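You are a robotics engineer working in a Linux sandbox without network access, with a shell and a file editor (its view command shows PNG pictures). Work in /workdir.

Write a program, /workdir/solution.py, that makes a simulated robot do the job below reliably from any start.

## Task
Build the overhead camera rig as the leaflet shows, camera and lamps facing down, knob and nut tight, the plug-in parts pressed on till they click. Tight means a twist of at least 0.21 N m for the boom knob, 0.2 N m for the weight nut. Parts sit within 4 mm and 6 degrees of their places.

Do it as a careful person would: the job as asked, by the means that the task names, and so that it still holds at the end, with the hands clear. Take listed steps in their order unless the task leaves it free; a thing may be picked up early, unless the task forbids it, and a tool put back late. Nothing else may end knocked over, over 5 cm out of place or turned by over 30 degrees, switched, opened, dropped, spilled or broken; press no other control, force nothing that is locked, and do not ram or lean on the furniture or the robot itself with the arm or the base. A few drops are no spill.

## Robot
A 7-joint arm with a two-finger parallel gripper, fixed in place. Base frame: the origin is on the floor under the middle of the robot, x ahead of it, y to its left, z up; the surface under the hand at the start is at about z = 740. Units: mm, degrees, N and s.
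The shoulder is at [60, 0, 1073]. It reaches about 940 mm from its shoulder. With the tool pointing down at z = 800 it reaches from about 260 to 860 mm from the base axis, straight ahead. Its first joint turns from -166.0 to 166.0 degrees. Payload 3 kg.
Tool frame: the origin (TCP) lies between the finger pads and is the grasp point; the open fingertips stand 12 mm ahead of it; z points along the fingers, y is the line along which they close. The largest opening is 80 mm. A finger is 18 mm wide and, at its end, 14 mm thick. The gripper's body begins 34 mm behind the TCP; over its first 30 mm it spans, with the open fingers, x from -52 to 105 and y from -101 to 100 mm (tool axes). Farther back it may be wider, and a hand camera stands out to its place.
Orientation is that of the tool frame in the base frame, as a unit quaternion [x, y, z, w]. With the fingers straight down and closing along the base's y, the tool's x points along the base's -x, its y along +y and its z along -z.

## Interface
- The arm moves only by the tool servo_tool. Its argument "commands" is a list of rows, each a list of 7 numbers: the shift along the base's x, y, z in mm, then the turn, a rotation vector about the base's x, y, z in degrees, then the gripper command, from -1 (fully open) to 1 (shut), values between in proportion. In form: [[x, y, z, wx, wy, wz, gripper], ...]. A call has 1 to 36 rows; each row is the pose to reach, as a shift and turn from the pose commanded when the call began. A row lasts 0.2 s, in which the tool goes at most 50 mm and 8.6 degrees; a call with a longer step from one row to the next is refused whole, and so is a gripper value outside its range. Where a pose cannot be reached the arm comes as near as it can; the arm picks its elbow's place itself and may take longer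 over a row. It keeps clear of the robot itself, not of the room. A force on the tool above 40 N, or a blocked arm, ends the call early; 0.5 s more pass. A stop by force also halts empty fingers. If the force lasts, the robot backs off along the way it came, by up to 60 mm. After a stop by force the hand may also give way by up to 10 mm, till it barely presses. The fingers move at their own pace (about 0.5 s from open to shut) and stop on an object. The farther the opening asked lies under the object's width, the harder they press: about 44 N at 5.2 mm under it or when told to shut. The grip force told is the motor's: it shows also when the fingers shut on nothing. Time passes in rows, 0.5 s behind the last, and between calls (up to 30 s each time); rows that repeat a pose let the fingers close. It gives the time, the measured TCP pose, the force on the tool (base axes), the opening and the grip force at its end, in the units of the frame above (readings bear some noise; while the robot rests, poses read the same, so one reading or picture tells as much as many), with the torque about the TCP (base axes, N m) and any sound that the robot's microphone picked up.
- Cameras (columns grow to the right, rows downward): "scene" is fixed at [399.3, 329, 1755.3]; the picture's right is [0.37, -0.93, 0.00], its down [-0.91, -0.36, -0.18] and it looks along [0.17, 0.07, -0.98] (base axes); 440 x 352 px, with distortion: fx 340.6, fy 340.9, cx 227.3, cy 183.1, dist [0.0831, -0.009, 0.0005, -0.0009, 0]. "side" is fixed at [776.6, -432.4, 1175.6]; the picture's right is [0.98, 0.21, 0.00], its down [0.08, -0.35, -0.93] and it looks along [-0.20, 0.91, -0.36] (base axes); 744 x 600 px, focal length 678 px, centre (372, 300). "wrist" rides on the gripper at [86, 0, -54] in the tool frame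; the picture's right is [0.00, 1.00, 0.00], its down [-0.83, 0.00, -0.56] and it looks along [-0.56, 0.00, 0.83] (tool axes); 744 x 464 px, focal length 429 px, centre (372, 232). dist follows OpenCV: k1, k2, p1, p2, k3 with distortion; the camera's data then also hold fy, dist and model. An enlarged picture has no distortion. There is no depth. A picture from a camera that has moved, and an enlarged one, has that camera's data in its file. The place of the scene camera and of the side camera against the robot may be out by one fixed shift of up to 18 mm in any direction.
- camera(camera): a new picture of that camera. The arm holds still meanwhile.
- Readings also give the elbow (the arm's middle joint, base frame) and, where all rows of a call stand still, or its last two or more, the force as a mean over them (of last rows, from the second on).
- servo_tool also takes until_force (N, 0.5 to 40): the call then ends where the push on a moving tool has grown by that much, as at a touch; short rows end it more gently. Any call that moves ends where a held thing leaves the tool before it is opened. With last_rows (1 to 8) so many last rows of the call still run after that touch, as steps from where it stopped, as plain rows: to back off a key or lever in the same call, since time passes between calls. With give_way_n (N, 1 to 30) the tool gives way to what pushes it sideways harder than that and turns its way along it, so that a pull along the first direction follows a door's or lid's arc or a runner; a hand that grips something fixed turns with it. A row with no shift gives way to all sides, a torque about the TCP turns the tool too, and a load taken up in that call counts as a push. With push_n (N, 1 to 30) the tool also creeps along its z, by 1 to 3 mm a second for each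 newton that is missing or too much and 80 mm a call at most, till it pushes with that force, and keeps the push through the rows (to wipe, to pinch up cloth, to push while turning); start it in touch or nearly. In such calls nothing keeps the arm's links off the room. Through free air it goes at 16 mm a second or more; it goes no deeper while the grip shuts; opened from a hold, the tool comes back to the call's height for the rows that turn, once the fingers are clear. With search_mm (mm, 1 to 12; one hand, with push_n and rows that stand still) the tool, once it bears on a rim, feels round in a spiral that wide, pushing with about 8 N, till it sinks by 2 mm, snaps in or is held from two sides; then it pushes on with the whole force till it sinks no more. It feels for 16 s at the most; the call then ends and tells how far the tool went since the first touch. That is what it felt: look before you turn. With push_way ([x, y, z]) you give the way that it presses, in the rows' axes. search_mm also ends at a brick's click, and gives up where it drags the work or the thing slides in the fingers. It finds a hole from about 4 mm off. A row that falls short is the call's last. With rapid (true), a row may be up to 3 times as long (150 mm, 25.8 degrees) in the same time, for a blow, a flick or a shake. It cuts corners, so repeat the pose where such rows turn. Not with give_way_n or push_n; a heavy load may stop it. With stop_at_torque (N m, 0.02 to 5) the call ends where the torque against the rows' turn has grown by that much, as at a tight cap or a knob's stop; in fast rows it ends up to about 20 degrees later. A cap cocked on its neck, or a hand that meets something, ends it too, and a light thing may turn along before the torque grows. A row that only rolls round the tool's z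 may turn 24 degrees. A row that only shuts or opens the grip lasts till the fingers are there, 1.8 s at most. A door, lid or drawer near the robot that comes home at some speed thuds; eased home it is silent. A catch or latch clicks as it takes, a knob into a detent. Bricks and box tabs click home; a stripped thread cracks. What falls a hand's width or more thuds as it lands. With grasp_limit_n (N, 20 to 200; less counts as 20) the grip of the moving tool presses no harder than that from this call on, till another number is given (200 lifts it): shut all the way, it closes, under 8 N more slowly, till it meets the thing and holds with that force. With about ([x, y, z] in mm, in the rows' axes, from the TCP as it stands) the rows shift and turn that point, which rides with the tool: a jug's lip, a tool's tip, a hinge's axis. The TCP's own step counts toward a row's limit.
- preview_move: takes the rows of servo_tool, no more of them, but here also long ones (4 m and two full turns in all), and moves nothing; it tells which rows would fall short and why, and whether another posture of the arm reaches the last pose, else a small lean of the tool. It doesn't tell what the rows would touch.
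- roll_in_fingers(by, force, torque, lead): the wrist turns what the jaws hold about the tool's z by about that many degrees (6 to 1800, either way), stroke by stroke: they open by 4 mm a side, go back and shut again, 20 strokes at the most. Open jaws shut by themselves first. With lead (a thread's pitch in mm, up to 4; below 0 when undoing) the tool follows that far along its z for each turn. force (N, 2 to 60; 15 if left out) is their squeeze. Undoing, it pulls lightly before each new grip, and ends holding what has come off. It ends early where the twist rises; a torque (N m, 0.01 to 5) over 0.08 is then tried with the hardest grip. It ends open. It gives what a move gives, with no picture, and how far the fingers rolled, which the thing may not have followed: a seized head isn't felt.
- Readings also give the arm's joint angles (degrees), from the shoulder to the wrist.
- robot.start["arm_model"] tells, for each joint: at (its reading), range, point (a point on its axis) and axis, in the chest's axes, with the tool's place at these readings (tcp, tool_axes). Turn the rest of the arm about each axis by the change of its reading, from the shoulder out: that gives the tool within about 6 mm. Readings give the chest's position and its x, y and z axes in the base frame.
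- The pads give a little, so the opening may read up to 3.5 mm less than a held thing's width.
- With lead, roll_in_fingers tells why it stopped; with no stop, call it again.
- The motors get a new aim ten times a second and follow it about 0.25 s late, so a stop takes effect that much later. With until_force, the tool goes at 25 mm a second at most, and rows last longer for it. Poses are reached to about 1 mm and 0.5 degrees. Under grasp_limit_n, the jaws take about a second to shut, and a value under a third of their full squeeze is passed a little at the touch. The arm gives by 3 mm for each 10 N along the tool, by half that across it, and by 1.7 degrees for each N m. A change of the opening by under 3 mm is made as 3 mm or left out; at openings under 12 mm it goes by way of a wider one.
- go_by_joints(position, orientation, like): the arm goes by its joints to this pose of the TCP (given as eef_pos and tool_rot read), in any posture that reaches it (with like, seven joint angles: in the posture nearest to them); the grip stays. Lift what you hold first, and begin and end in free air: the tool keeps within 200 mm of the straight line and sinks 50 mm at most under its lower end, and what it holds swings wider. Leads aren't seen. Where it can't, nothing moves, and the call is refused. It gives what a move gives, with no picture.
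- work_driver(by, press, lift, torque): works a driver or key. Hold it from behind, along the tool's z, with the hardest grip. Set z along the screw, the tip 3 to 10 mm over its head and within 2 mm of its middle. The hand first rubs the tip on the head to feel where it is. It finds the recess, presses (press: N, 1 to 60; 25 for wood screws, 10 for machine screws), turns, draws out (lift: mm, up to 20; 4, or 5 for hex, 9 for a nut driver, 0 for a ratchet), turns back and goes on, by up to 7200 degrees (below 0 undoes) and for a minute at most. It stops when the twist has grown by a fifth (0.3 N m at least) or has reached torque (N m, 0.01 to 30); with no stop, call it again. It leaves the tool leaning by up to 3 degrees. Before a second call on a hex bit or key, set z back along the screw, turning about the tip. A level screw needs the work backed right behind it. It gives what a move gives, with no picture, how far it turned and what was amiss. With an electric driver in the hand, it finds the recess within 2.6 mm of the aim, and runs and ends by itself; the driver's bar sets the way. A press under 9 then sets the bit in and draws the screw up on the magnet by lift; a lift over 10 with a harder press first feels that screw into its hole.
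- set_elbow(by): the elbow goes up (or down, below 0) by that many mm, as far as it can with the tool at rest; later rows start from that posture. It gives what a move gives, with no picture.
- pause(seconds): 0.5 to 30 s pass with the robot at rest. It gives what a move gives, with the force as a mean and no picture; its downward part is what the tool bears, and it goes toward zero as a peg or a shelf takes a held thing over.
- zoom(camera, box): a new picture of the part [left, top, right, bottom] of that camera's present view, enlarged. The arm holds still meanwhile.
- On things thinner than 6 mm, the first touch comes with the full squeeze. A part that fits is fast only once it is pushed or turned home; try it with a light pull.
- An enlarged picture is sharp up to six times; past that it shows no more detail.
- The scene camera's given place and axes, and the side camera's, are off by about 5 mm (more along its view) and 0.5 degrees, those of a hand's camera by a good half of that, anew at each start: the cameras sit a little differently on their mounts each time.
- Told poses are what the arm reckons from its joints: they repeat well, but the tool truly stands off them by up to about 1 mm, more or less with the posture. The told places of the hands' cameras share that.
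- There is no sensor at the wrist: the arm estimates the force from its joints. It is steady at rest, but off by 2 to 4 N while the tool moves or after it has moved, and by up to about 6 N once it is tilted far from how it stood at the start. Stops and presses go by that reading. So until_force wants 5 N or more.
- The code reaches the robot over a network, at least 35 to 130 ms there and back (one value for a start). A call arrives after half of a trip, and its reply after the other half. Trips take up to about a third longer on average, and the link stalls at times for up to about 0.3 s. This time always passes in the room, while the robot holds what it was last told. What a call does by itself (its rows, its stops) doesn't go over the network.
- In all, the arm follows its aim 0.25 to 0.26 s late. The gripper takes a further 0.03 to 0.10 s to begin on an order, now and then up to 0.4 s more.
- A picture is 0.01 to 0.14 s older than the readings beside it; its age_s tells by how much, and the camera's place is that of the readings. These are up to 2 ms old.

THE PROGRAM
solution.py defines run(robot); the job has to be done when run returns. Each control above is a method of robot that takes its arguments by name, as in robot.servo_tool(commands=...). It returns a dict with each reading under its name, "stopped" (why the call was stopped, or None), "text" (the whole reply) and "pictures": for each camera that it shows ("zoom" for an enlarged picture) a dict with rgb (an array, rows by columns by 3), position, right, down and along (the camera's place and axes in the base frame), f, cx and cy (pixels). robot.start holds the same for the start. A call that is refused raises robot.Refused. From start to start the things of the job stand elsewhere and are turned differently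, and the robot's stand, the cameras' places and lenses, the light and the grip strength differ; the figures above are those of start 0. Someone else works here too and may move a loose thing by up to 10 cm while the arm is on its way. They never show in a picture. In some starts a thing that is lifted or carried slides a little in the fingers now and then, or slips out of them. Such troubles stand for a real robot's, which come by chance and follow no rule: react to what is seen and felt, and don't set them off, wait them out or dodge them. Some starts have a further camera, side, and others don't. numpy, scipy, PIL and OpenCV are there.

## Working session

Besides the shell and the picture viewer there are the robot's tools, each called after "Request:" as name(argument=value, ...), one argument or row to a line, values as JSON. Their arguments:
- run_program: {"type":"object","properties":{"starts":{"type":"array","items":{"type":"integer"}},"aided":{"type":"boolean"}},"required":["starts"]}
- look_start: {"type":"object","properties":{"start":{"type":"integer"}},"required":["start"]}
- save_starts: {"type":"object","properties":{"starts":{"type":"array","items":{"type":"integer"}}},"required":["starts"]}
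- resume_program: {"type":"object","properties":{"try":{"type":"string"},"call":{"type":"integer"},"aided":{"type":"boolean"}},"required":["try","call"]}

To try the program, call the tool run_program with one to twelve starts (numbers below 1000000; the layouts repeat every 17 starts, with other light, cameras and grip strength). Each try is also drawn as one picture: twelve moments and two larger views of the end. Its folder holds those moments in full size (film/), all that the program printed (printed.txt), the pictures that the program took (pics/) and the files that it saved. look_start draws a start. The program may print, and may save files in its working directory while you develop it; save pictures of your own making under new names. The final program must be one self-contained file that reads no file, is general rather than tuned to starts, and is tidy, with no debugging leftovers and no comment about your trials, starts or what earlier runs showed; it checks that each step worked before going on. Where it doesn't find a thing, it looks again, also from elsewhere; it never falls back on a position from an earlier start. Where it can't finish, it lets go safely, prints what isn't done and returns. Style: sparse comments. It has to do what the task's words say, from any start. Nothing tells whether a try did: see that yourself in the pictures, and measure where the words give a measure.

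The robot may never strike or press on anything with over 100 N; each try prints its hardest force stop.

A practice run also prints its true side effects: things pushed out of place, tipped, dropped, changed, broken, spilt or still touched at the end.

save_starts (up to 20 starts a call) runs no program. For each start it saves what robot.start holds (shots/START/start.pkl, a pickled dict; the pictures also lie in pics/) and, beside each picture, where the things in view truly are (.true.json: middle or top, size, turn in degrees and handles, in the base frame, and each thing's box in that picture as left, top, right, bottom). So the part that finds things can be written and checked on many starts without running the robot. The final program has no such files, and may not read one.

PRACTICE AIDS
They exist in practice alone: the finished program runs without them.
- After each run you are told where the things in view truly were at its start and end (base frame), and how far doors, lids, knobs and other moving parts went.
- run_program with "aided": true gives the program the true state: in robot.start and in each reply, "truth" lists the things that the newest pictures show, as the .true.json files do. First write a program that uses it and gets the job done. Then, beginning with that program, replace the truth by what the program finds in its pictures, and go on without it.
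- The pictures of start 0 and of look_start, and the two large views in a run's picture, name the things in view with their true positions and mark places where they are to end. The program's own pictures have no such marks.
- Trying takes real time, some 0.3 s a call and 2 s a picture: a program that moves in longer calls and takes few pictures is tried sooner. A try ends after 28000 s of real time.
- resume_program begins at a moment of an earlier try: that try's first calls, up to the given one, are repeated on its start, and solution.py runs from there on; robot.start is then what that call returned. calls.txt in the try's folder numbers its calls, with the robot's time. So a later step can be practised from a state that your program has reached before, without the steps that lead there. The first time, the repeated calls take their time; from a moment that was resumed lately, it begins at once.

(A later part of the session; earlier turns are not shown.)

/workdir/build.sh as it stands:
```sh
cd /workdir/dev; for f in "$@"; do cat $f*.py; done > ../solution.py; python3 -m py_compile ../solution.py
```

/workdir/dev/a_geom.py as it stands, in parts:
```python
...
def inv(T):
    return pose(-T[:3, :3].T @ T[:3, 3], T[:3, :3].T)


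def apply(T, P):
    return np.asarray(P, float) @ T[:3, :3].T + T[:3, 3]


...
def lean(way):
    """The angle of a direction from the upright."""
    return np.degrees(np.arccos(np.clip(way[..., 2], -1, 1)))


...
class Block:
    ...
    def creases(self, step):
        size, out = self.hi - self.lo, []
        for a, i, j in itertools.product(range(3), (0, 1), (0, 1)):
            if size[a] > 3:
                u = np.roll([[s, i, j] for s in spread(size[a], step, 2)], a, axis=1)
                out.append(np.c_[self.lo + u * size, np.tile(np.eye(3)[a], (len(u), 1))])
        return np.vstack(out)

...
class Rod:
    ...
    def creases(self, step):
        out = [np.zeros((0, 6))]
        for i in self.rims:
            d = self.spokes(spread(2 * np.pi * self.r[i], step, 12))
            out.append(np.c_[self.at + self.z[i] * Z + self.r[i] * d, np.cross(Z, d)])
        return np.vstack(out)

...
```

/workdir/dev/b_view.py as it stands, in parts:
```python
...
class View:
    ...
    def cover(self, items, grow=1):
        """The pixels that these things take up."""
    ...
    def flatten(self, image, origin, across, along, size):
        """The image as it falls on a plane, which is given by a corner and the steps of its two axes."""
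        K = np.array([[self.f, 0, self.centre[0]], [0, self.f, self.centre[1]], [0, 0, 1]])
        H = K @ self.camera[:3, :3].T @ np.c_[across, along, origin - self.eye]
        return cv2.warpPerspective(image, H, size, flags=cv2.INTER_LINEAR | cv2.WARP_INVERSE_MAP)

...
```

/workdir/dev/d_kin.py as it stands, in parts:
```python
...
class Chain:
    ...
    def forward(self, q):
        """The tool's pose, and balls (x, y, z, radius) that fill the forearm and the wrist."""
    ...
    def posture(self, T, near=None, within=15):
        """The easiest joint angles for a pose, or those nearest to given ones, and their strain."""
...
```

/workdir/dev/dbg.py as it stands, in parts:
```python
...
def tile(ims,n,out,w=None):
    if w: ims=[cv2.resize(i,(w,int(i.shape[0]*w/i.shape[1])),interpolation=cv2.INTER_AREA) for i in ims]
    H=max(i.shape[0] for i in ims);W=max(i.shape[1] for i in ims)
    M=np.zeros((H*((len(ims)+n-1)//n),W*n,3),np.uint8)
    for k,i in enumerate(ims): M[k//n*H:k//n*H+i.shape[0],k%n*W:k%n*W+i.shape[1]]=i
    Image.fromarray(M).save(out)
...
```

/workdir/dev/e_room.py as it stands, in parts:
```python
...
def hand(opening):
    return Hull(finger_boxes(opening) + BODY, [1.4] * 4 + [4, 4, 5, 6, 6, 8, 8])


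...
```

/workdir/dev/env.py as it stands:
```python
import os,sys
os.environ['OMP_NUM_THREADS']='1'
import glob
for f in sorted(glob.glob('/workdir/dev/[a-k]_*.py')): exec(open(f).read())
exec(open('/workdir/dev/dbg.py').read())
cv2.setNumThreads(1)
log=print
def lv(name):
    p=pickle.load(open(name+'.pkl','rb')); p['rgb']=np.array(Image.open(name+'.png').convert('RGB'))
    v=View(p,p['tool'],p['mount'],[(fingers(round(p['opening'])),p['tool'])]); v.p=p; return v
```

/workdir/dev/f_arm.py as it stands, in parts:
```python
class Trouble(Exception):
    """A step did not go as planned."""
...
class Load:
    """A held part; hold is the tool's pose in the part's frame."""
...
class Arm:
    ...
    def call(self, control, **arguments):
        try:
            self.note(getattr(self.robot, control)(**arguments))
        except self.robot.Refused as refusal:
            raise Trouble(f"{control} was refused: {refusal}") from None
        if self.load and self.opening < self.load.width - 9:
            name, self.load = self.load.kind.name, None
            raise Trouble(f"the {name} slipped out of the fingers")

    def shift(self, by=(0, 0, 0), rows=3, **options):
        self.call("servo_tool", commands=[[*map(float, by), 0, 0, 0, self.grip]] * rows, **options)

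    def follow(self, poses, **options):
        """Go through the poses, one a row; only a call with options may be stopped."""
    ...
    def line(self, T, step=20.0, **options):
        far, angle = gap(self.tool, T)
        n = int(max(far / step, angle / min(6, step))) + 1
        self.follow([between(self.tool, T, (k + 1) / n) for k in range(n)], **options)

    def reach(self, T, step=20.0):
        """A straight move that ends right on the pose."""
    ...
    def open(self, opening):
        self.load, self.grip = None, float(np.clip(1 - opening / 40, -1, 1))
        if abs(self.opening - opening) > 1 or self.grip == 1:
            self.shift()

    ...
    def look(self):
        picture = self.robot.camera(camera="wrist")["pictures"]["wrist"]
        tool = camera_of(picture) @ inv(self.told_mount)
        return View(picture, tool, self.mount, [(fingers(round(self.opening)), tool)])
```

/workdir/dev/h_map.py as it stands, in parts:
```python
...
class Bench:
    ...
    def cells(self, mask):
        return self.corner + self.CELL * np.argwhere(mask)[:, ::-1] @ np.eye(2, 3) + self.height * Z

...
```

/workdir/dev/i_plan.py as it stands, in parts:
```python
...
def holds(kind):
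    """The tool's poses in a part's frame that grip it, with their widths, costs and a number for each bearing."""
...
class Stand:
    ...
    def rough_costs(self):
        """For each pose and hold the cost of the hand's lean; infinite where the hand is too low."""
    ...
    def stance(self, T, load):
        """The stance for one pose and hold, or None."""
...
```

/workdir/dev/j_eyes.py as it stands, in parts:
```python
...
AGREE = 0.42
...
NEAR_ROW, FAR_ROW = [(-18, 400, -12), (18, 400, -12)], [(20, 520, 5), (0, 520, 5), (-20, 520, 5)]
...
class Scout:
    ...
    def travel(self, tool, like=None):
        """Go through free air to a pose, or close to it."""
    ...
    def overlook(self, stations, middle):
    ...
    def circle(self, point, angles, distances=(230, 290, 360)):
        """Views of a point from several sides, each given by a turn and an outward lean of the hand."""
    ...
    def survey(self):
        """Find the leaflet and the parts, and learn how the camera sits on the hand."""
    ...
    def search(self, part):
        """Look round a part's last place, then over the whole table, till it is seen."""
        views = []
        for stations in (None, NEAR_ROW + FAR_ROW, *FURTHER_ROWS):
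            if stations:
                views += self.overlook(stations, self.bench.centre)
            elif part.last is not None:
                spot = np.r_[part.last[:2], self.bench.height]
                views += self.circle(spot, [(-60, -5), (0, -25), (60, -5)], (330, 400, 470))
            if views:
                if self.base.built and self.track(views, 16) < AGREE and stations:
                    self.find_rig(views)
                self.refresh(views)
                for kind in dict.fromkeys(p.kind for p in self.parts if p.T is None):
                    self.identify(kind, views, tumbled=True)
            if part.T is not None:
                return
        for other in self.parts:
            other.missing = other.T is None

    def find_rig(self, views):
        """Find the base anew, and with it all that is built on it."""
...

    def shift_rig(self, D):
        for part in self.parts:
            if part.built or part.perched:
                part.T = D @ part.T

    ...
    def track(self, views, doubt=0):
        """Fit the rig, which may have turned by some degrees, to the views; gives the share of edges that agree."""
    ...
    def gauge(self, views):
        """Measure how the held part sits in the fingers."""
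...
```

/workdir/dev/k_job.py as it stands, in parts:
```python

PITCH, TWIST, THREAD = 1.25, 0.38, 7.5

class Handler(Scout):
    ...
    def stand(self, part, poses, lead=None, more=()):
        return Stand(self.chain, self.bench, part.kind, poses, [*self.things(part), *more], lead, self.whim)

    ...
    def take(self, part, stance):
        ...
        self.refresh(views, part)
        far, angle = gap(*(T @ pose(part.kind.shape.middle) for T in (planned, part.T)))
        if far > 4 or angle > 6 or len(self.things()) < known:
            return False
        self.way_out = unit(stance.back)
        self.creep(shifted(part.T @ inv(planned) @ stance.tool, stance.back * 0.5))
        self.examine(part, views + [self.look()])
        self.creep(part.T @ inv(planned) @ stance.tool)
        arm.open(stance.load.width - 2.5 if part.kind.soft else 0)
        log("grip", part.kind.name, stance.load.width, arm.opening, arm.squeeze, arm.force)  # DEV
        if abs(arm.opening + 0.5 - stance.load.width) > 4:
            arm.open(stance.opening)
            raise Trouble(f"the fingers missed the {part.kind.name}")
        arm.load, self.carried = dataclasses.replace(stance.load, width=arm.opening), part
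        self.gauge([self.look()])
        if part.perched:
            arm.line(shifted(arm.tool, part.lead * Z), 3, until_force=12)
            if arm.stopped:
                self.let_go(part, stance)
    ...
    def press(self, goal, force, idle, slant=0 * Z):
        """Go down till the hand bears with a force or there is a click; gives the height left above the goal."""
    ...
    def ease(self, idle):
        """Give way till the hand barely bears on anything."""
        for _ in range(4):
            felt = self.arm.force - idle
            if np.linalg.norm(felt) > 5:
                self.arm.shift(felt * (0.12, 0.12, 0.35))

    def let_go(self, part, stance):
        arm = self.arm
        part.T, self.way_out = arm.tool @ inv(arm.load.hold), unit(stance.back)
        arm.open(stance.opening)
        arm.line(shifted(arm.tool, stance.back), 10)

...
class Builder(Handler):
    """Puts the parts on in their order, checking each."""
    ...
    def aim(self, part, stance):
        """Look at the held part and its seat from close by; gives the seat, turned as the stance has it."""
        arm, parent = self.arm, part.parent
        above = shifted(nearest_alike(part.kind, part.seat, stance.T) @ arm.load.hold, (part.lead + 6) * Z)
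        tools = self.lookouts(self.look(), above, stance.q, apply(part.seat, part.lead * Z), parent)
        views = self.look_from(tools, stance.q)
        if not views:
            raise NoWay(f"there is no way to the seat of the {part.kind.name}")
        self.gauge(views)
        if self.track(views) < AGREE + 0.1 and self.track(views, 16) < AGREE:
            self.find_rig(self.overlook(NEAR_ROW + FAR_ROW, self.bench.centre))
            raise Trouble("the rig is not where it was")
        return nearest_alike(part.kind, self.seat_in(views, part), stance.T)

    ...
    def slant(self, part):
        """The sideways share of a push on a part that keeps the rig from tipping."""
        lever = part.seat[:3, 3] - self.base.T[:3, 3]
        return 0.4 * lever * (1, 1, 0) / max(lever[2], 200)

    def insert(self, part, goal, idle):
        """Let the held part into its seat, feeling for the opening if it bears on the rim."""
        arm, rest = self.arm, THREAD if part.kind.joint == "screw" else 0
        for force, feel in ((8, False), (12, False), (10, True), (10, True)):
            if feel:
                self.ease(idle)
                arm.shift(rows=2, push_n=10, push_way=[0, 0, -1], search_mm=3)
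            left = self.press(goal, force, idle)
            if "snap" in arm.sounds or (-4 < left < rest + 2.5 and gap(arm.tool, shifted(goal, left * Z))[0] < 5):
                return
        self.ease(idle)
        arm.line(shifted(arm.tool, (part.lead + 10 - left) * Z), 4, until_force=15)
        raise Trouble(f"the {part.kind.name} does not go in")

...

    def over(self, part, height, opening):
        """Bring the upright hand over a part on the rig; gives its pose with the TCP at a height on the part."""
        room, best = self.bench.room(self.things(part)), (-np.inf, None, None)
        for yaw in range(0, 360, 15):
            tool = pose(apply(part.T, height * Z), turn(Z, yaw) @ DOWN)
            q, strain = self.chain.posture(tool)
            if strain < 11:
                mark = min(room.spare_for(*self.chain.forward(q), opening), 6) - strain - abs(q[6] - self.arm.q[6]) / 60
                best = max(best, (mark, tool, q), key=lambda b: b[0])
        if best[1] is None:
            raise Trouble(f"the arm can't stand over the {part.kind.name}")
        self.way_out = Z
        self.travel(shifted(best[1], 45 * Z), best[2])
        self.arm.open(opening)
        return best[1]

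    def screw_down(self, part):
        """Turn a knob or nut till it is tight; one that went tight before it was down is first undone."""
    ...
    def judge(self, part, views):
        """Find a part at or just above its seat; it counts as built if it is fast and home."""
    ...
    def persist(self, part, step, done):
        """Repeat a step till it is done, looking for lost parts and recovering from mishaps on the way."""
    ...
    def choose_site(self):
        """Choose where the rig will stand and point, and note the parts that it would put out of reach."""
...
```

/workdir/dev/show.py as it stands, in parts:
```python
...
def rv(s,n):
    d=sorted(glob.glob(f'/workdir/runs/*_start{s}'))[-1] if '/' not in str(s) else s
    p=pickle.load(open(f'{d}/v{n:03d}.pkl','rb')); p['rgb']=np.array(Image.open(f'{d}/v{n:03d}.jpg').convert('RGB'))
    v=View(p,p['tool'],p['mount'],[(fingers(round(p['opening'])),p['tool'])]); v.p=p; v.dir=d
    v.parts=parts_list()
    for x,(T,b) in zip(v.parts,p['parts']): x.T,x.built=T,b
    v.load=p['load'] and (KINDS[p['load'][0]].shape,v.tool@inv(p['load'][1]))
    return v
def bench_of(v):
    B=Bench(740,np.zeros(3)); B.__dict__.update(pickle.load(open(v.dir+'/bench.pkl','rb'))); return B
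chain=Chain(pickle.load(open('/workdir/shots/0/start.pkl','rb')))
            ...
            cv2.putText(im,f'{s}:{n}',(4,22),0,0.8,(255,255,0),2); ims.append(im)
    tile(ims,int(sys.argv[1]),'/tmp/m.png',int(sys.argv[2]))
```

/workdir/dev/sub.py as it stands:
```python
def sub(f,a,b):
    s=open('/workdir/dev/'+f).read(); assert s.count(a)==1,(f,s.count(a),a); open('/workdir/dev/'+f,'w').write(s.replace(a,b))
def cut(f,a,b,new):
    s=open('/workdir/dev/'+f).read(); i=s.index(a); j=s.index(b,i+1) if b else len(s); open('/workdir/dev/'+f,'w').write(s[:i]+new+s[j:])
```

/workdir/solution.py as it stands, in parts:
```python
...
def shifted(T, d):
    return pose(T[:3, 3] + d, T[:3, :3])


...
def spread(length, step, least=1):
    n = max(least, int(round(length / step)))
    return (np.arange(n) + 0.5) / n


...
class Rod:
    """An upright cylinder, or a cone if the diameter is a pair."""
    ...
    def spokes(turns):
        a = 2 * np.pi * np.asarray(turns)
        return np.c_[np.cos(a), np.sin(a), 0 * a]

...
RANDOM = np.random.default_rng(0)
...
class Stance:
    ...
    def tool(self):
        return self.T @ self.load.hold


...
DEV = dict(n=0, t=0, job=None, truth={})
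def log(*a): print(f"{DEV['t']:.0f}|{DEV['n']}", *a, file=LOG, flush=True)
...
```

```bash
cd /workdir; cat > dev/top.py <<'E'
"""top.py start:view ... : top-down mosaic of the survey views with the clutter map and the known parts"""
__name__='x'; exec(open('/workdir/dev/show.py').read())
ims=[]
for a in sys.argv[1:]:
    s,n=a.split(':'); v=rv(s,int(n)); B=bench_of(v); k=2.0; N=700
    c=np.r_[B.centre[:2]*0.7+np.array([60,0])*0.3,B.height]; o=c+np.array([1,1,0])*k*N/2
    plane=o,-k*Y,-k*X,(N,N); acc=np.zeros((N,N,3)); w=np.zeros((N,N,1))+1e-3
    for i in range(1,6):
        u=rv(s,i); m=u.flatten(1-u.cover(u.blinds).astype(np.float32),*plane)[...,None]; acc+=u.flatten(u.rgb.astype(np.float32),*plane)*m; w+=m
    im=(acc/w).clip(0,255).astype(np.uint8); px=lambda P:np.c_[(o[1]-P[:,1])/k,(o[0]-P[:,0])/k].astype(int).clip(0,N-1)
    for x,y in px(B.cells(B.clutter)): im[y,x]=(255,0,0)
    for b in B.bulk:
        for x,y in px(b): im[y,x]=(255,255,0)
    for p in v.parts:
        if p.T is not None:
            for x,y in px(apply(p.T,p.kind.shape.creases[:,:3])): im[y,x]=(0,255,0)
    for r in (300,500,800): cv2.circle(im,(int(o[1]/k),int((o[0]-60)/k)),int(r/k),(0,255,255),1)
    cv2.putText(im,a,(4,22),0,0.8,(255,255,0),2); ims.append(im)
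tile(ims,min(len(ims),2 if len(ims)==4 else 3),'/tmp/m.png',700)
E
python3 dev/top.py 71:15 75:8 77:8 78:52
```

```text
(no output)
```

View /tmp/m.png

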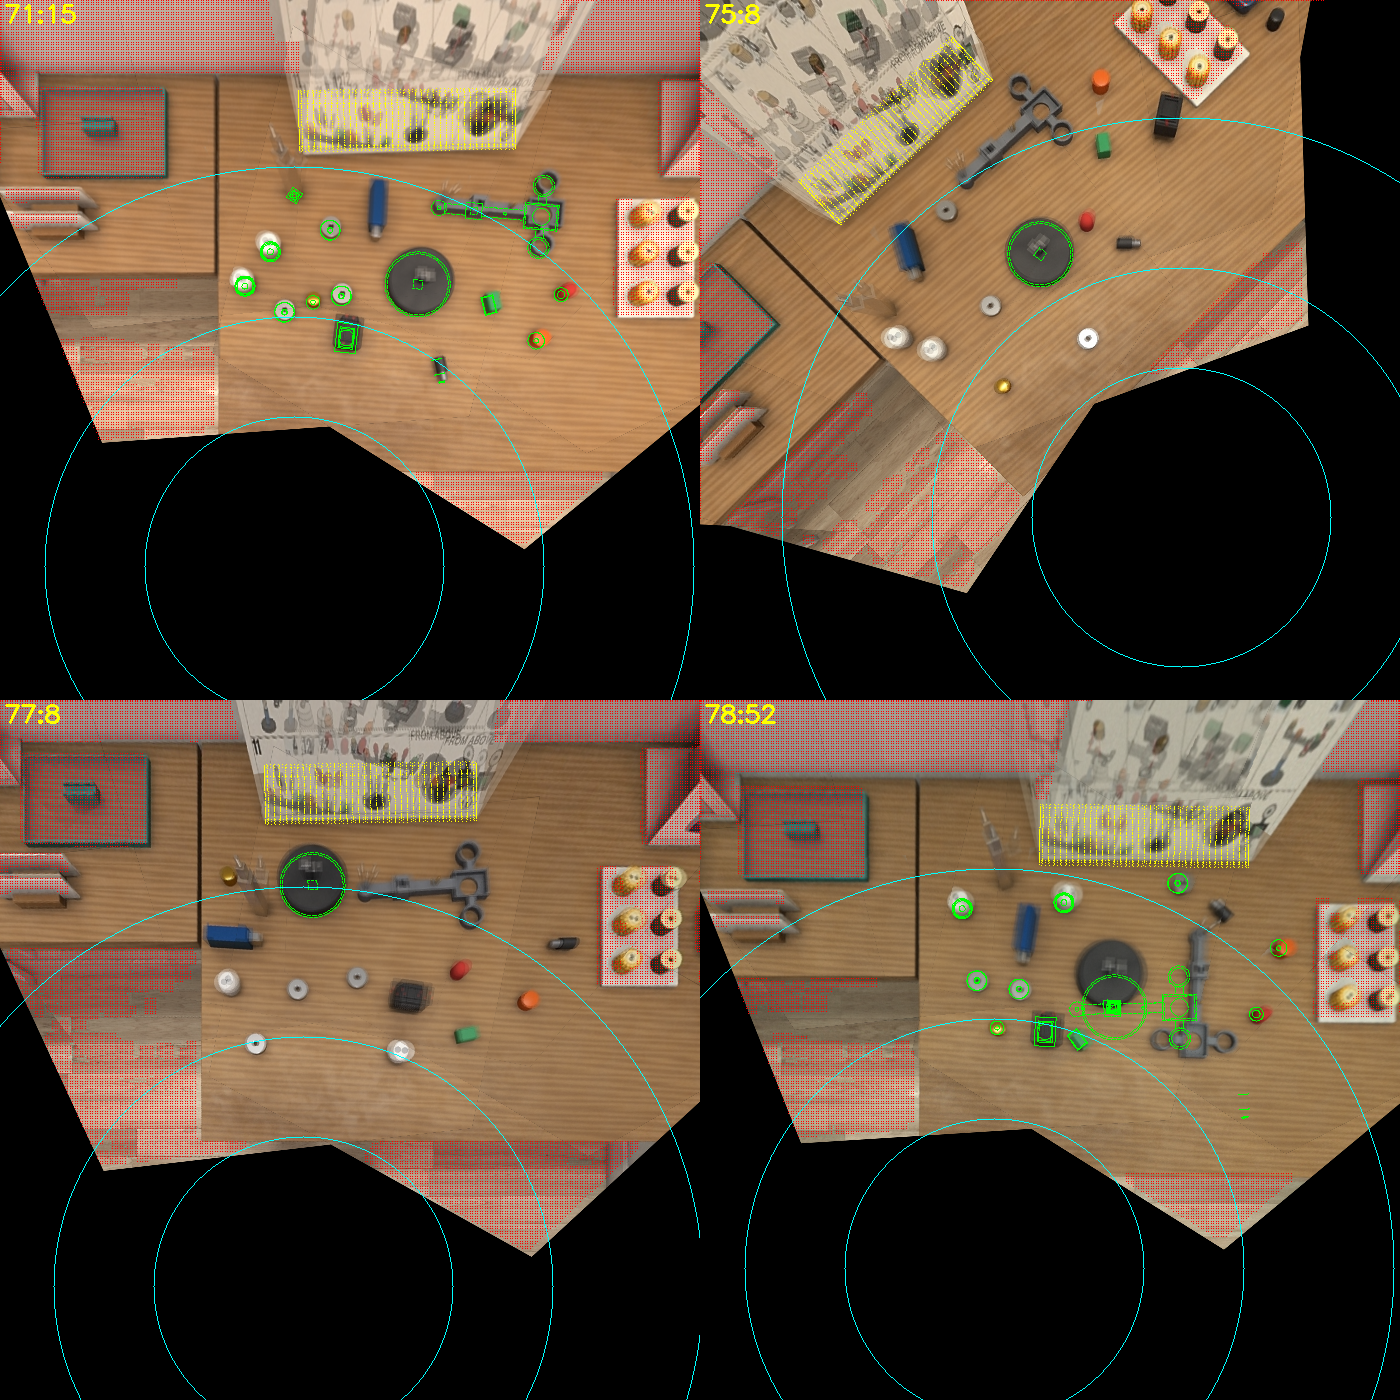

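```bash
cd /workdir; cat > dev/why.py <<'E'
__name__='x'; exec(open('/workdir/dev/show.py').read())
import time
def job(s,n):
    v=rv(s,n); J=Builder.__new__(Builder); J.bench=bench_of(v); J.parts=v.parts; J.base=v.parts[0]; J.chain=chain; J.charted=True; J.site=J.base.T; J.whim=0
    for p,f in zip(J.parts,v.p['flags']): p.perched,p.fast,p.tumbled=f
    class A: pass
    J.arm=A(); J.arm.q=v.p['q']; J.arm.tool=v.tool; J.arm.mount=v.mount; J.arm.opening=v.p['opening']; J.arm.load=None
    return J
def why(J,idx,n=6):
    p=J.parts[idx]; a=J.stand(p,[p.T])
    H,W,C,Bg=holds(p.kind); r=a.rough_costs(); least=C+r.min(axis=0); seen=set(); rows=[]
    for i in np.argsort(least):
        if least[i]==np.inf: break
        for j in range(len(a.poses)):
            if (Bg[i],j) in seen or r[j,i]==np.inf: continue
            seen.add((Bg[i],j)); T=a.poses[j]@H[i]; q,st=chain.posture(T)
            if st>60: continue
            balls=chain.forward(q)[1]; R=a.room; h=hand(int(W[i]+8))
            P=apply(inv(T),R.points); out=np.maximum(h.lo-P[:,None],P[:,None]-h.hi).clip(0); D=np.linalg.norm(out,axis=2)-h.margins-R.extra[:,None]; pi,bi=np.unravel_index(D.argmin(),D.shape)
            ball=(R.tree.query(balls[:,:3])[0]-balls[:,3]-10)
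            rows.append((min(D.min(),ball.min(),11-st),f"lean{lean(-T[:3,2]):.0f} w{W[i]} z{T[2,3]-740:.0f} strain{st:.0f} q{q.round()} hand{D.min():.0f}(box{bi} at {R.points[pi].round()}) ball{ball.min():.0f}#{ball.argmin()} st={a.stance(a.poses[j],Load(p.kind,H[i],W[i])) is not None}"))
    print(p.kind.name,p.T[:3,3].round(),'r',np.linalg.norm((p.T[:3,3]-chain.shoulder)[:2]).round(),len(H),len(rows))
    for r in sorted(rows,reverse=True)[:n]: print('  ',r[1])
np.set_printoptions(precision=1,suppress=True,linewidth=200)
E
cat > /tmp/a.py <<'E'
exec(open('/workdir/dev/why.py').read())
print(chain.low,chain.high)
why(job(78,52),4); why(job(75,34),3); J=job(77,10); why(J,0); why(J,3); why(job(71,15),1)
for k in range(17):
    import json
    T={}
    for f in sorted(glob.glob(f'/workdir/shots/{k}/pics/*.true.json')):
        for t in json.load(open(f))['things']: T[(t['name'],tuple(t['centre']))]=t
    print(k,[(t['name'][:9],int(np.hypot(t['centre'][0]-60,t['centre'][1]))) for t in T.values() if np.hypot(t['centre'][0]-60,t['centre'][1])>790 and t['name'] in ('rig base','boom arm','counterweight','small camera','puck lamp','thick pole','thin pole','boom knob','weight nut','camera battery','plug-in microphone','foam windshield')])
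E
python3 /tmp/a.py
```

```text
[-164.  -99. -164.    6. -164.  -33. -209.] [164.  99. 164. 174. 164. 179. 119.]
boom knob [ 701. -568.  740.] r 856.0 28838 26
   lean45 w33 z17 strain3 q[-49.  77.   9.  49.  50.  32.  92.] hand-4(box4 at [ 654. -643.  772.]) ball7#0 st=False
   lean45 w33 z17 strain3 q[-49.  77.   9.  49.  50.  32.  92.] hand-4(box4 at [ 654. -643.  772.]) ball7#0 st=False
   lean45 w33 z17 strain3 q[-41.  75.   0.  55.  65.  20.  97.] hand-4(box4 at [ 629. -643.  772.]) ball-19#0 st=False
   lean45 w33 z17 strain3 q[-41.  75.   0.  55.  65.  20.  97.] hand-4(box4 at [ 629. -643.  772.]) ball-19#0 st=False
   lean30 w33 z17 strain32 q[-42.  83.  -7.  35.  39.  44. 114.] hand-0(box4 at [ 664. -638.  772.]) ball-10#0 st=False
   lean30 w33 z17 strain32 q[-42.  83.  -7.  35.  39.  44. 114.] hand-0(box4 at [ 664. -638.  772.]) ball-10#0 st=False
boom [782. 383. 740.] r 817.0 27374 0
base [861. -17. 739.] r 801.0 9384 16
   lean45 w18 z30 strain2 q[ -11.   67.    2.   70.  -80.   -7. -110.] hand-4(box4 at [819.  70. 782.]) ball30#0 st=False
   lean45 w18 z30 strain2 q[ -11.   67.    2.   70.  -80.   -7. -110.] hand-4(box4 at [819.  70. 782.]) ball30#0 st=False
   lean30 w18 z30 strain0 q[-3. 61.  3. 80.  1.  9. -6.] hand-4(box4 at [819.  70. 794.]) ball52#8 st=False
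   lean30 w18 z30 strain0 q[-3. 61.  3. 80.  1.  9. -6.] hand-4(box4 at [819.  70. 794.]) ball52#8 st=False
   lean30 w18 z30 strain0 q[  -8.   62.    7.   80.  -14.    9. -176.] hand-4(box4 at [819.  70. 794.]) ball52#8 st=False
   lean30 w18 z30 strain0 q[  -8.   62.    7.   80.  -14.    9. -176.] hand-4(box4 at [819.  70. 794.]) ball52#8 st=False
boom [ 845. -191.  739.] r 808.0 27374 9
   lean15 w20 z15 strain4 q[ -6.  75.  -6.  45. -11.  57. -96.] hand32(box6 at [860. -78. 759.]) ball81#0 st=False
   lean30 w32 z16 strain5 q[ -2.  78. -15.  44. -18.  56. -88.] hand37(box6 at [860. -82. 755.]) ball68#0 st=False
   lean45 w32 z17 strain8 q[  3.  81. -22.  43. -28.  57. -78.] hand25(box6 at [860. -78. 759.]) ball44#8 st=False
   lean15 w20 z15 strain4 q[ -6.  75.  -6.  45. -11.  57.  84.] hand-0(box7 at [848. -50. 759.]) ball81#0 st=False
   lean45 w20 z17 strain11 q[  2.  83. -25.  39. -24.  57. -80.] hand37(box6 at [860. -78. 759.]) ball47#8 st=False
   lean30 w20 z17 strain12 q[ -5.  81. -14.  37. -18.  58. -90.] hand41(box4 at [ 994. -173.  757.]) ball82#8 st=FalseTraceback (most recent call last):
  File "/tmp/a.py", line 3, in <module>
    why(job(78,52),4); why(job(75,34),3); J=job(77,10); why(J,0); why(J,3); why(job(71,15),1)
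                                                                            ~~~^^^^^^^^^^^^^^
  File "<string>", line 10, in why
  File "<string>", line 19, in stand
  File "<string>", line 66, in __init__
ValueError: matmul: Input operand 0 does not have enough dimensions (has 0, gufunc core with signature (n?,k),(k,m?)->(n?,m?) requires 1)
```

```bash
cd /workdir; for d in runs/0*_start*; do [ -f $d/log.txt ] && awk -v d=$d '/ grip /{k=$3" "$4; split($1,a,"|"); t=a[1]} /TROUBLE.*slipped/{split($1,a,"|"); print d, k, "after", a[1]-t, $0} / gone |not where it was/{print d, $0}' $d/log.txt | sed 's/  */ /g' | cut -c6-130; done | head -50; sed -i 's/why(job(78,52),4); why(job(75,34),3); J=job(77,10); why(J,0); why(J,3); why(job(71,15),1)//' /tmp/a.py; python3 /tmp/a.py
```

```text
020_start51 598|60 TROUBLE the counterweight is not where it was | time: 597.5 eef_pos: [700.4, 201.4, 813.3] tool_rot: [0.70
020_start53 battery 36 after 5 114|12 TROUBLE the battery slipped out of the fingers | time: 113.6 eef_pos: [734.3, -217.3, 8
020_start56 766|83 TROUBLE the counterweight is not where it was | time: 766.5 eef_pos: [360.2, 29.0, 814.0] tool_rot: [0.787
020_start61 microphone 48 after 3 171|18 TROUBLE the microphone slipped out of the fingers | time: 171.3 eef_pos: [772.9, -44
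022_start56 413|1 TROUBLE the boom knob is not where it was | time: 413.1 eef_pos: [540.8, -234.9, 820.1] tool_rot: [0.707, 0
023_start68 599|59 TROUBLE the counterweight is not where it was [701. 201. 814.] 54.4 0.1
023_start69 1719|170 TROUBLE the windshield is not where it was [546. 267. 820.] 38.2 0.1
023_start70 weight nut after 71 995|101 TROUBLE the weight nut slipped out of the fingers [ 547. -131. 1049.] 0.0 22.0
023_start71 thick pole after 3 121|13 TROUBLE the thick pole slipped out of the fingers [ 744. -159. 897.] 0.0 22.7
023_start78 187|25 TROUBLE the rig is not where it was [ 490. -293. 1206.] 27.0 32.1
023_start79 553|52 TROUBLE the counterweight is not where it was [ 470. -146. 814.] 54.0 0.0
023_start79 counterweight 40 after 6 685|69 TROUBLE the counterweight slipped out of the fingers [599. -36. 996.] 0.0 30.2
023_start79 counterweight 40 after 5 732|76 TROUBLE the counterweight slipped out of the fingers [ 611. -32. 1145.] 0.0 30.9
023_start79 counterweight 40 after 18 856|93 TROUBLE the counterweight slipped out of the fingers [ 510. -330. 1028.] 0.0 32.
023_start79 1749|185 TROUBLE the windshield is not where it was [598. 30. 809.] 38.4 0.1
[-164.  -99. -164.    6. -164.  -33. -209.] [164.  99. 164. 174. 164. 179. 119.]
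0 [('boom arm', 824), ('counterwe', 818)]
1 [('boom arm', 828), ('puck lamp', 831)]
2 [('thin pole', 814)]
3 [('boom arm', 814)]
4 [('foam wind', 883)]
5 []
6 [('foam wind', 807)]
7 [('boom arm', 829), ('boom knob', 881)]
8 [('boom arm', 835), ('thick pol', 815), ('weight nu', 811)]
9 [('rig base', 801), ('boom arm', 822), ('weight nu', 824), ('plug-in m', 847)]
10 [('counterwe', 851), ('boom knob', 855), ('plug-in m', 841)]
11 [('camera ba', 821)]
12 [('boom arm', 795), ('puck lamp', 875), ('thick pol', 810), ('boom knob', 818)]
13 [('plug-in m', 874)]
14 [('thick pol', 799), ('foam wind', 882)]
15 [('foam wind', 815)]
16 [('boom arm', 799), ('thick pol', 831)]
```

```bash
cd /workdir; python3 dev/show.py 3 600 71:12,14r,15r,16 69:172,173; cat > /tmp/a.py <<'E'
exec(open('/workdir/dev/why.py').read())
J=job(71,16); why(J,1,12); print(J.parts[1].T, J.base.T)
J=job(69,174); why(J,14,8); print(J.parts[14].T, J.base.T)
E
python3 /tmp/a.py
```

```text
thick pole [ 739. -228.  754.] r 716.0 12424 24
   lean60 w27 z25 strain9 q[ -12.   42.   -3.  112. -149.   36.  -13.] hand-1(box2 at [ 676. -207.  754.]) ball8#8 st=False
   lean60 w27 z25 strain9 q[ -12.   42.   -3.  112. -149.   36.  -13.] hand-1(box2 at [ 676. -207.  754.]) ball8#8 st=False
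   lean30 w27 z17 strain0 q[-22.  67.   4.  56.   4.  86.  14.] hand-1(box0 at [ 684. -220.  746.]) ball42#8 st=False
   lean30 w27 z17 strain0 q[-22.  67.   4.  56.   4.  86.  14.] hand-1(box0 at [ 684. -220.  746.]) ball42#8 st=False
   lean15 w27 z17 strain0 q[-20.  56.   2.  77.   3.  62.  14.] hand-1(box0 at [ 684. -220.  750.]) ball64#8 st=False
   lean15 w27 z17 strain0 q[-20.  56.   2.  77.   3.  62.  14.] hand-1(box0 at [ 684. -220.  750.]) ball64#8 st=False
   lean15 w27 z17 strain0 q[-10.  43.  -7. 112.  -4.  11.  24.] hand-1(box0 at [ 678. -210.  750.]) ball80#8 st=False
   lean15 w27 z17 strain0 q[-10.  43.  -7. 112.  -4.  11.  24.] hand-1(box0 at [ 678. -210.  750.]) ball80#8 st=False
   lean15 w27 z17 strain0 q[ -20.   56.    2.   77.    3.   62. -166.] hand-1(box2 at [ 684. -220.  750.]) ball64#8 st=False
   lean15 w27 z17 strain0 q[ -20.   56.    2.   77.    3.   62. -166.] hand-1(box2 at [ 684. -220.  750.]) ball64#8 st=False
   lean15 w27 z17 strain0 q[ -10.   43.   -7.  112.   -4.   11. -156.] hand-1(box2 at [ 678. -210.  750.]) ball80#8 st=False
   lean15 w27 z17 strain0 q[ -10.   43.   -7.  112.   -4.   11. -156.] hand-1(box2 at [ 678. -210.  750.]) ball80#8 st=False
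[[  -0.    -0.6   -0.8  739.1]
 [   0.    -0.8    0.6 -228. ]
 [  -1.     0.     0.   753.7]
 [   0.     0.     0.     1. ]] [[  -1.    -0.1    0.   624.5]
 [   0.1   -1.     0.  -246.2]
 [   0.     0.     1.   740.3]
 [   0.     0.     0.     1. ]]
windshield [692.  81. 754.] r 637.0 8608 42
   lean45 w28 z17 strain9 q[ -50.   63.   52.  115. -147.   34.  -76.] hand7(box4 at [655. -27. 759.]) ball-11#6 st=False
   lean45 w28 z17 strain9 q[ -50.   63.   52.  115. -147.   34.  -76.] hand7(box4 at [655. -27. 759.]) ball-11#6 st=False
   lean21 w28 z25 strain0 q[-14.  42.  20. 118.  14.   8. -16.] hand-8(box9 at [704. -44. 848.]) ball-40#7 st=False
   lean21 w28 z25 strain0 q[ -23.   45.   27.  118.  -12.    8. -176.] hand-8(box9 at [704. -44. 848.]) ball-40#7 st=False
   lean21 w28 z25 strain0 q[ -23.   45.   27.  118.  -12.    8. -176.] hand-8(box9 at [704. -44. 848.]) ball-40#7 st=False
   lean21 w28 z25 strain0 q[-14.  42.  20. 118.  14.   8. -16.] hand-8(box9 at [704. -44. 848.]) ball-40#7 st=False
   lean21 w28 z25 strain0 q[ 28.  42. -20. 116. -19.  12.  27.] hand-8(box9 at [691.  27. 926.]) ball-48#6 st=False
   lean21 w28 z25 strain0 q[  28.   42.  -20.  116.  -19.   12. -153.] hand-8(box9 at [691.  27. 926.]) ball-48#6 st=False
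[[ -0.    0.1  -1.  691.9]
 [ -0.   -1.   -0.1  80.9]
 [ -1.    0.    0.  754.5]
 [  0.    0.    0.    1. ]] [[ -0.2  -1.   -0.  713.6]
 [  1.   -0.2   0.  -49.1]
 [ -0.   -0.    1.  741.6]
 [  0.    0.    0.    1. ]]
```

View /tmp/m.png

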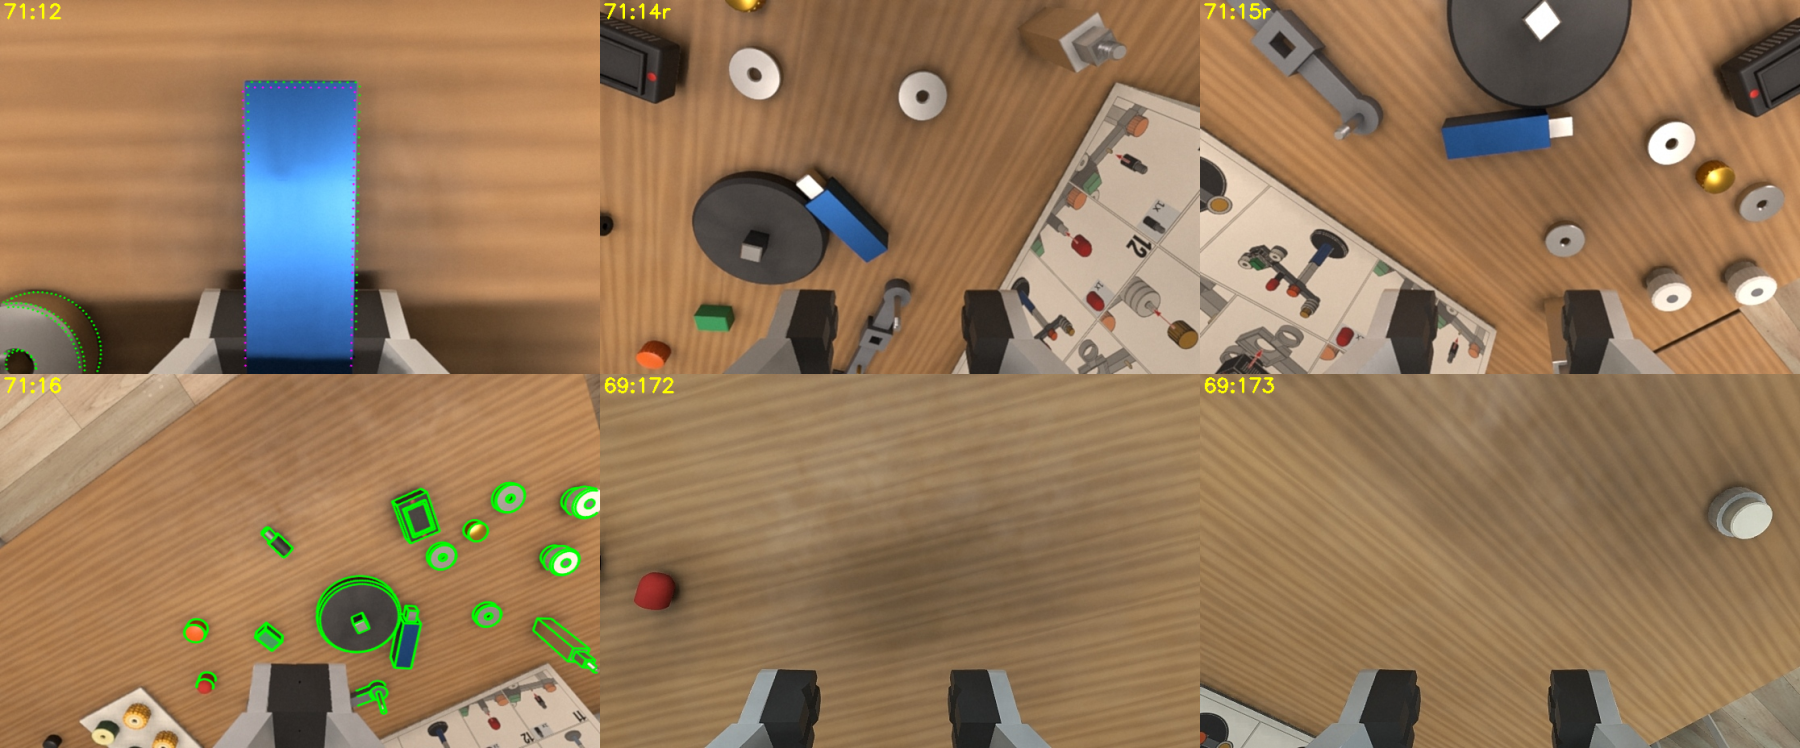

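```bash
cd /workdir; cat dev/t11.py
cat > /tmp/e.py <<'E'
exec(open('/workdir/dev/sub.py').read())
cut('k_job.py','    def insert(self, part, goal, idle):','    def over(self, part','''    def feel(self, idle):
        """Slide the held part round on a rim in a widening spiral; True once it sinks."""
        arm, at = self.arm, 0 * Z
        arm.shift(0.4 * ((arm.force - idle)[2] - 8) * Z)
        top, turns = arm.tool[2, 3], 4.5 * np.sqrt(spread(80, 1))
        for piece in (0.7 * turns[:, None] * Rod.spokes(turns)).reshape(-1, 5, 3):
            arm.follow([shifted(arm.tool, p - at) for p in piece])
            at = piece[-1]
            if arm.tool[2, 3] < top - 1.5:
                log("felt", at)  # DEV
                return True
        arm.shift(-at)
        return False

    def insert(self, part, goal, idle):
        """Let the held part into its seat; False if it stays on the rim or meets nothing."""
        arm, rest = self.arm, THREAD if part.kind.joint == "screw" else 0
        for force in (8, 12, 11, 11, 11):
            left = self.press(goal, force, idle)
            if "snap" in arm.sounds or left < rest + 2.5:
                return "snap" in arm.sounds or left > -4 or (arm.force - idle)[2] > 4
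            if force > 8 and not self.feel(idle):
                break
        return False

    def put_on(self, part, stance):
        """Bring the held part over its seat, let it in and make it fast."""
        arm, joint = self.arm, part.kind.joint
        seat = self.aim(part, stance)
        self.travel(shifted(seat @ arm.load.hold, (part.lead + 6) * Z), stance.q)
        self.gauge([self.look()])
        goal = seat @ arm.load.hold
        arm.reach(shifted(goal, (part.lead + 3) * Z), 4)
        idle, arm.sounds = arm.force, ""
        entered = self.insert(part, goal, idle)
        if entered and joint == "snap":
            self.press(goal, 31, idle, self.slant(part))
            part.fast = "snap" in arm.sounds
        self.ease(idle)
        if not entered:
            arm.line(shifted(arm.tool, (goal[2, 3] + part.lead + 10 - arm.tool[2, 3]) * Z), 2, until_force=12)
            if not arm.stopped:
                raise Trouble(f"the {part.kind.name} does not go in")
            self.ease(idle)
        part.perched = True
        if entered and joint == "screw":
            part.T = arm.tool @ inv(arm.load.hold)
            arm.open(stance.opening)
            self.screw_down(part)
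        else:
            self.let_go(part, stance)

''')
sub('k_job.py','''        if self.track(views) < AGREE + 0.1 and self.track(views, 16) < AGREE:
            self.find_rig(self.overlook(NEAR_ROW + FAR_ROW, self.bench.centre))
            raise Trouble("the rig is not where it was")
        return nearest''','''        self.confirm_rig(views)
        return nearest''')
sub('j_eyes.py','''    def shift_rig(self, D):''','''    def confirm_rig(self, views):
        if self.track(views) < AGREE + 0.1 and self.track(views, 16) < AGREE:
            self.find_rig(self.overlook(NEAR_ROW + FAR_ROW, self.bench.centre))
            raise Trouble("the rig is not where it was")

    def shift_rig(self, D):''')
sub('k_job.py','''            self.track(views, 16)
            self.judge(part, views)
        if not part.perched:''','''            self.confirm_rig(views)
            self.judge(part, views)
        if not part.perched:''')
sub('k_job.py','''        arm.open(stance.load.width - 2.5 if part.kind.soft else 0)''','''        arm.open(stance.load.width - SQUASH if part.kind.soft else 0)''')
sub('k_job.py','''        if abs(arm.opening + 0.5 - stance.load.width) > 4:''','''        if arm.squeeze < 2 or abs(arm.opening + 0.5 - stance.load.width) > 4 + SQUASH * part.kind.soft:''')
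sub('k_job.py','PITCH, TWIST, THREAD = 1.25, 0.38, 7.5','PITCH, TWIST, THREAD, SQUASH = 1.25, 0.38, 7.5, 8')
sub('f_arm.py','if self.load and self.opening < self.load.width - 9:','if self.load and (self.opening < self.load.width - 9 or self.squeeze < 1):')
E
python3 /tmp/e.py
cat > dev/x_foam.py <<'E'
def work(self):
    global SQUASH
    self.survey(); self.choose_site(); P = self.parts
    SQUASH = (5, 8, 11, 14)[int(self.bench.centre[0] * 10) % 4]; log("SQUASH", SQUASH)
    self.persist(self.base, self.place_base, lambda: self.base.built)
    for part in (P[3], P[13], P[14]): self.persist(part, self.clear_away, lambda: not part.blocked)
    _seat = Builder.seat_in; _aim = Builder.aim
    def aim(self, part, stance):
        a = RANDOM.random() * 6.3
        return shifted(_aim(self, part, stance), (part is not P[14]) * 1.5 * np.r_[np.cos(a), np.sin(a), 0])
    Builder.aim = aim
    for part in (P[1], P[2], P[3], P[5], P[13], P[14]): self.persist(part, self.advance, lambda: part.built)
Builder.work = work
E
sh build.sh a_ b_ c_ d_k e_ f_ g_ h_ i_ j_ k_ z_; cat dev/x_foam.py >> solution.py
```

```text
exec(open('/workdir/dev/env.py').read())
chain=Chain(pickle.load(open('/workdir/shots/0/start.pkl','rb')))
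def world(s):
    d=glob.glob(f'/workdir/runs/01[89]_start{s}')[0]
    V=[lv(f'{d}/sv{k}') for k in range(5)]; L=layout(s); c=np.mean([t['centre'] for t in L],axis=0)
    B=Bench(740,c); B.add_leaflet(*find_leaflet(V[2:],740)); parts=parts_list()
    for t in L:
        p=next(p for p in parts if p.kind is kinds()[t['name']] and p.T is None); U=truepose(t)
        p.T=shifted(U,(740-apply(U,p.kind.shape.corners)[:,2].min())*Z)
    B.chart(V,[p.item for p in parts]); return B,parts
if __name__=='__main__':
  for s in map(int,sys.argv[1:]):
        B,parts=world(s); t0=time.time(); o=[x.item for x in parts[1:]]
        site=roomy_sites(B,chain.shoulder,o)[0]
        r=transfer(Stand(chain,B,BASE,[parts[0].T],o),Stand(chain,B,BASE,[site],o))
        M=np.dstack([B.clutter*255,B.bare*160,B.bare*0]).astype(np.uint8)
        def dot(P,c):
            i,j=np.round((P-B.corner)/5).astype(int).clip(0,319).T[:2]; M[j,i]=c
        for x in parts: dot(apply(x.T,x.kind.shape.cloud),(255,255,255))
        line=[f'base{r and round(r[0].cost+r[1].cost)} by{gap(site,parts[0].T)[0]:.0f}']
        parts[0].T=site; parts[0].built=True
        for p in parts[1:]:
            o=[x.item for x in parts if x is not p]
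            a=Stand(chain,B,p.kind,[p.T],o); b=Stand(chain,B,p.kind,[p.seat],o,p.lead)
            r=transfer(a,b)
            line.append(p.kind.name[:3]+(f'{r[0].cost+r[1].cost:.0f}' if r else '!'+('p' if transfer(a) else 'NOPICK')+('' if transfer(b) else 'NOSEAT')))
            p.T=p.seat; p.built=True
        for x in parts: dot(apply(x.T,x.kind.shape.cloud),(0,0,255))
        dot(chain.shoulder+[[0,0,0],[5,0,0],[0,5,0],[5,5,0]],(255,255,0)); Image.fromarray(M[::-1]).save(f'/tmp/site{s}.png')
        print(s,f'{time.time()-t0:.0f}s',' '.join(line),flush=True)
```

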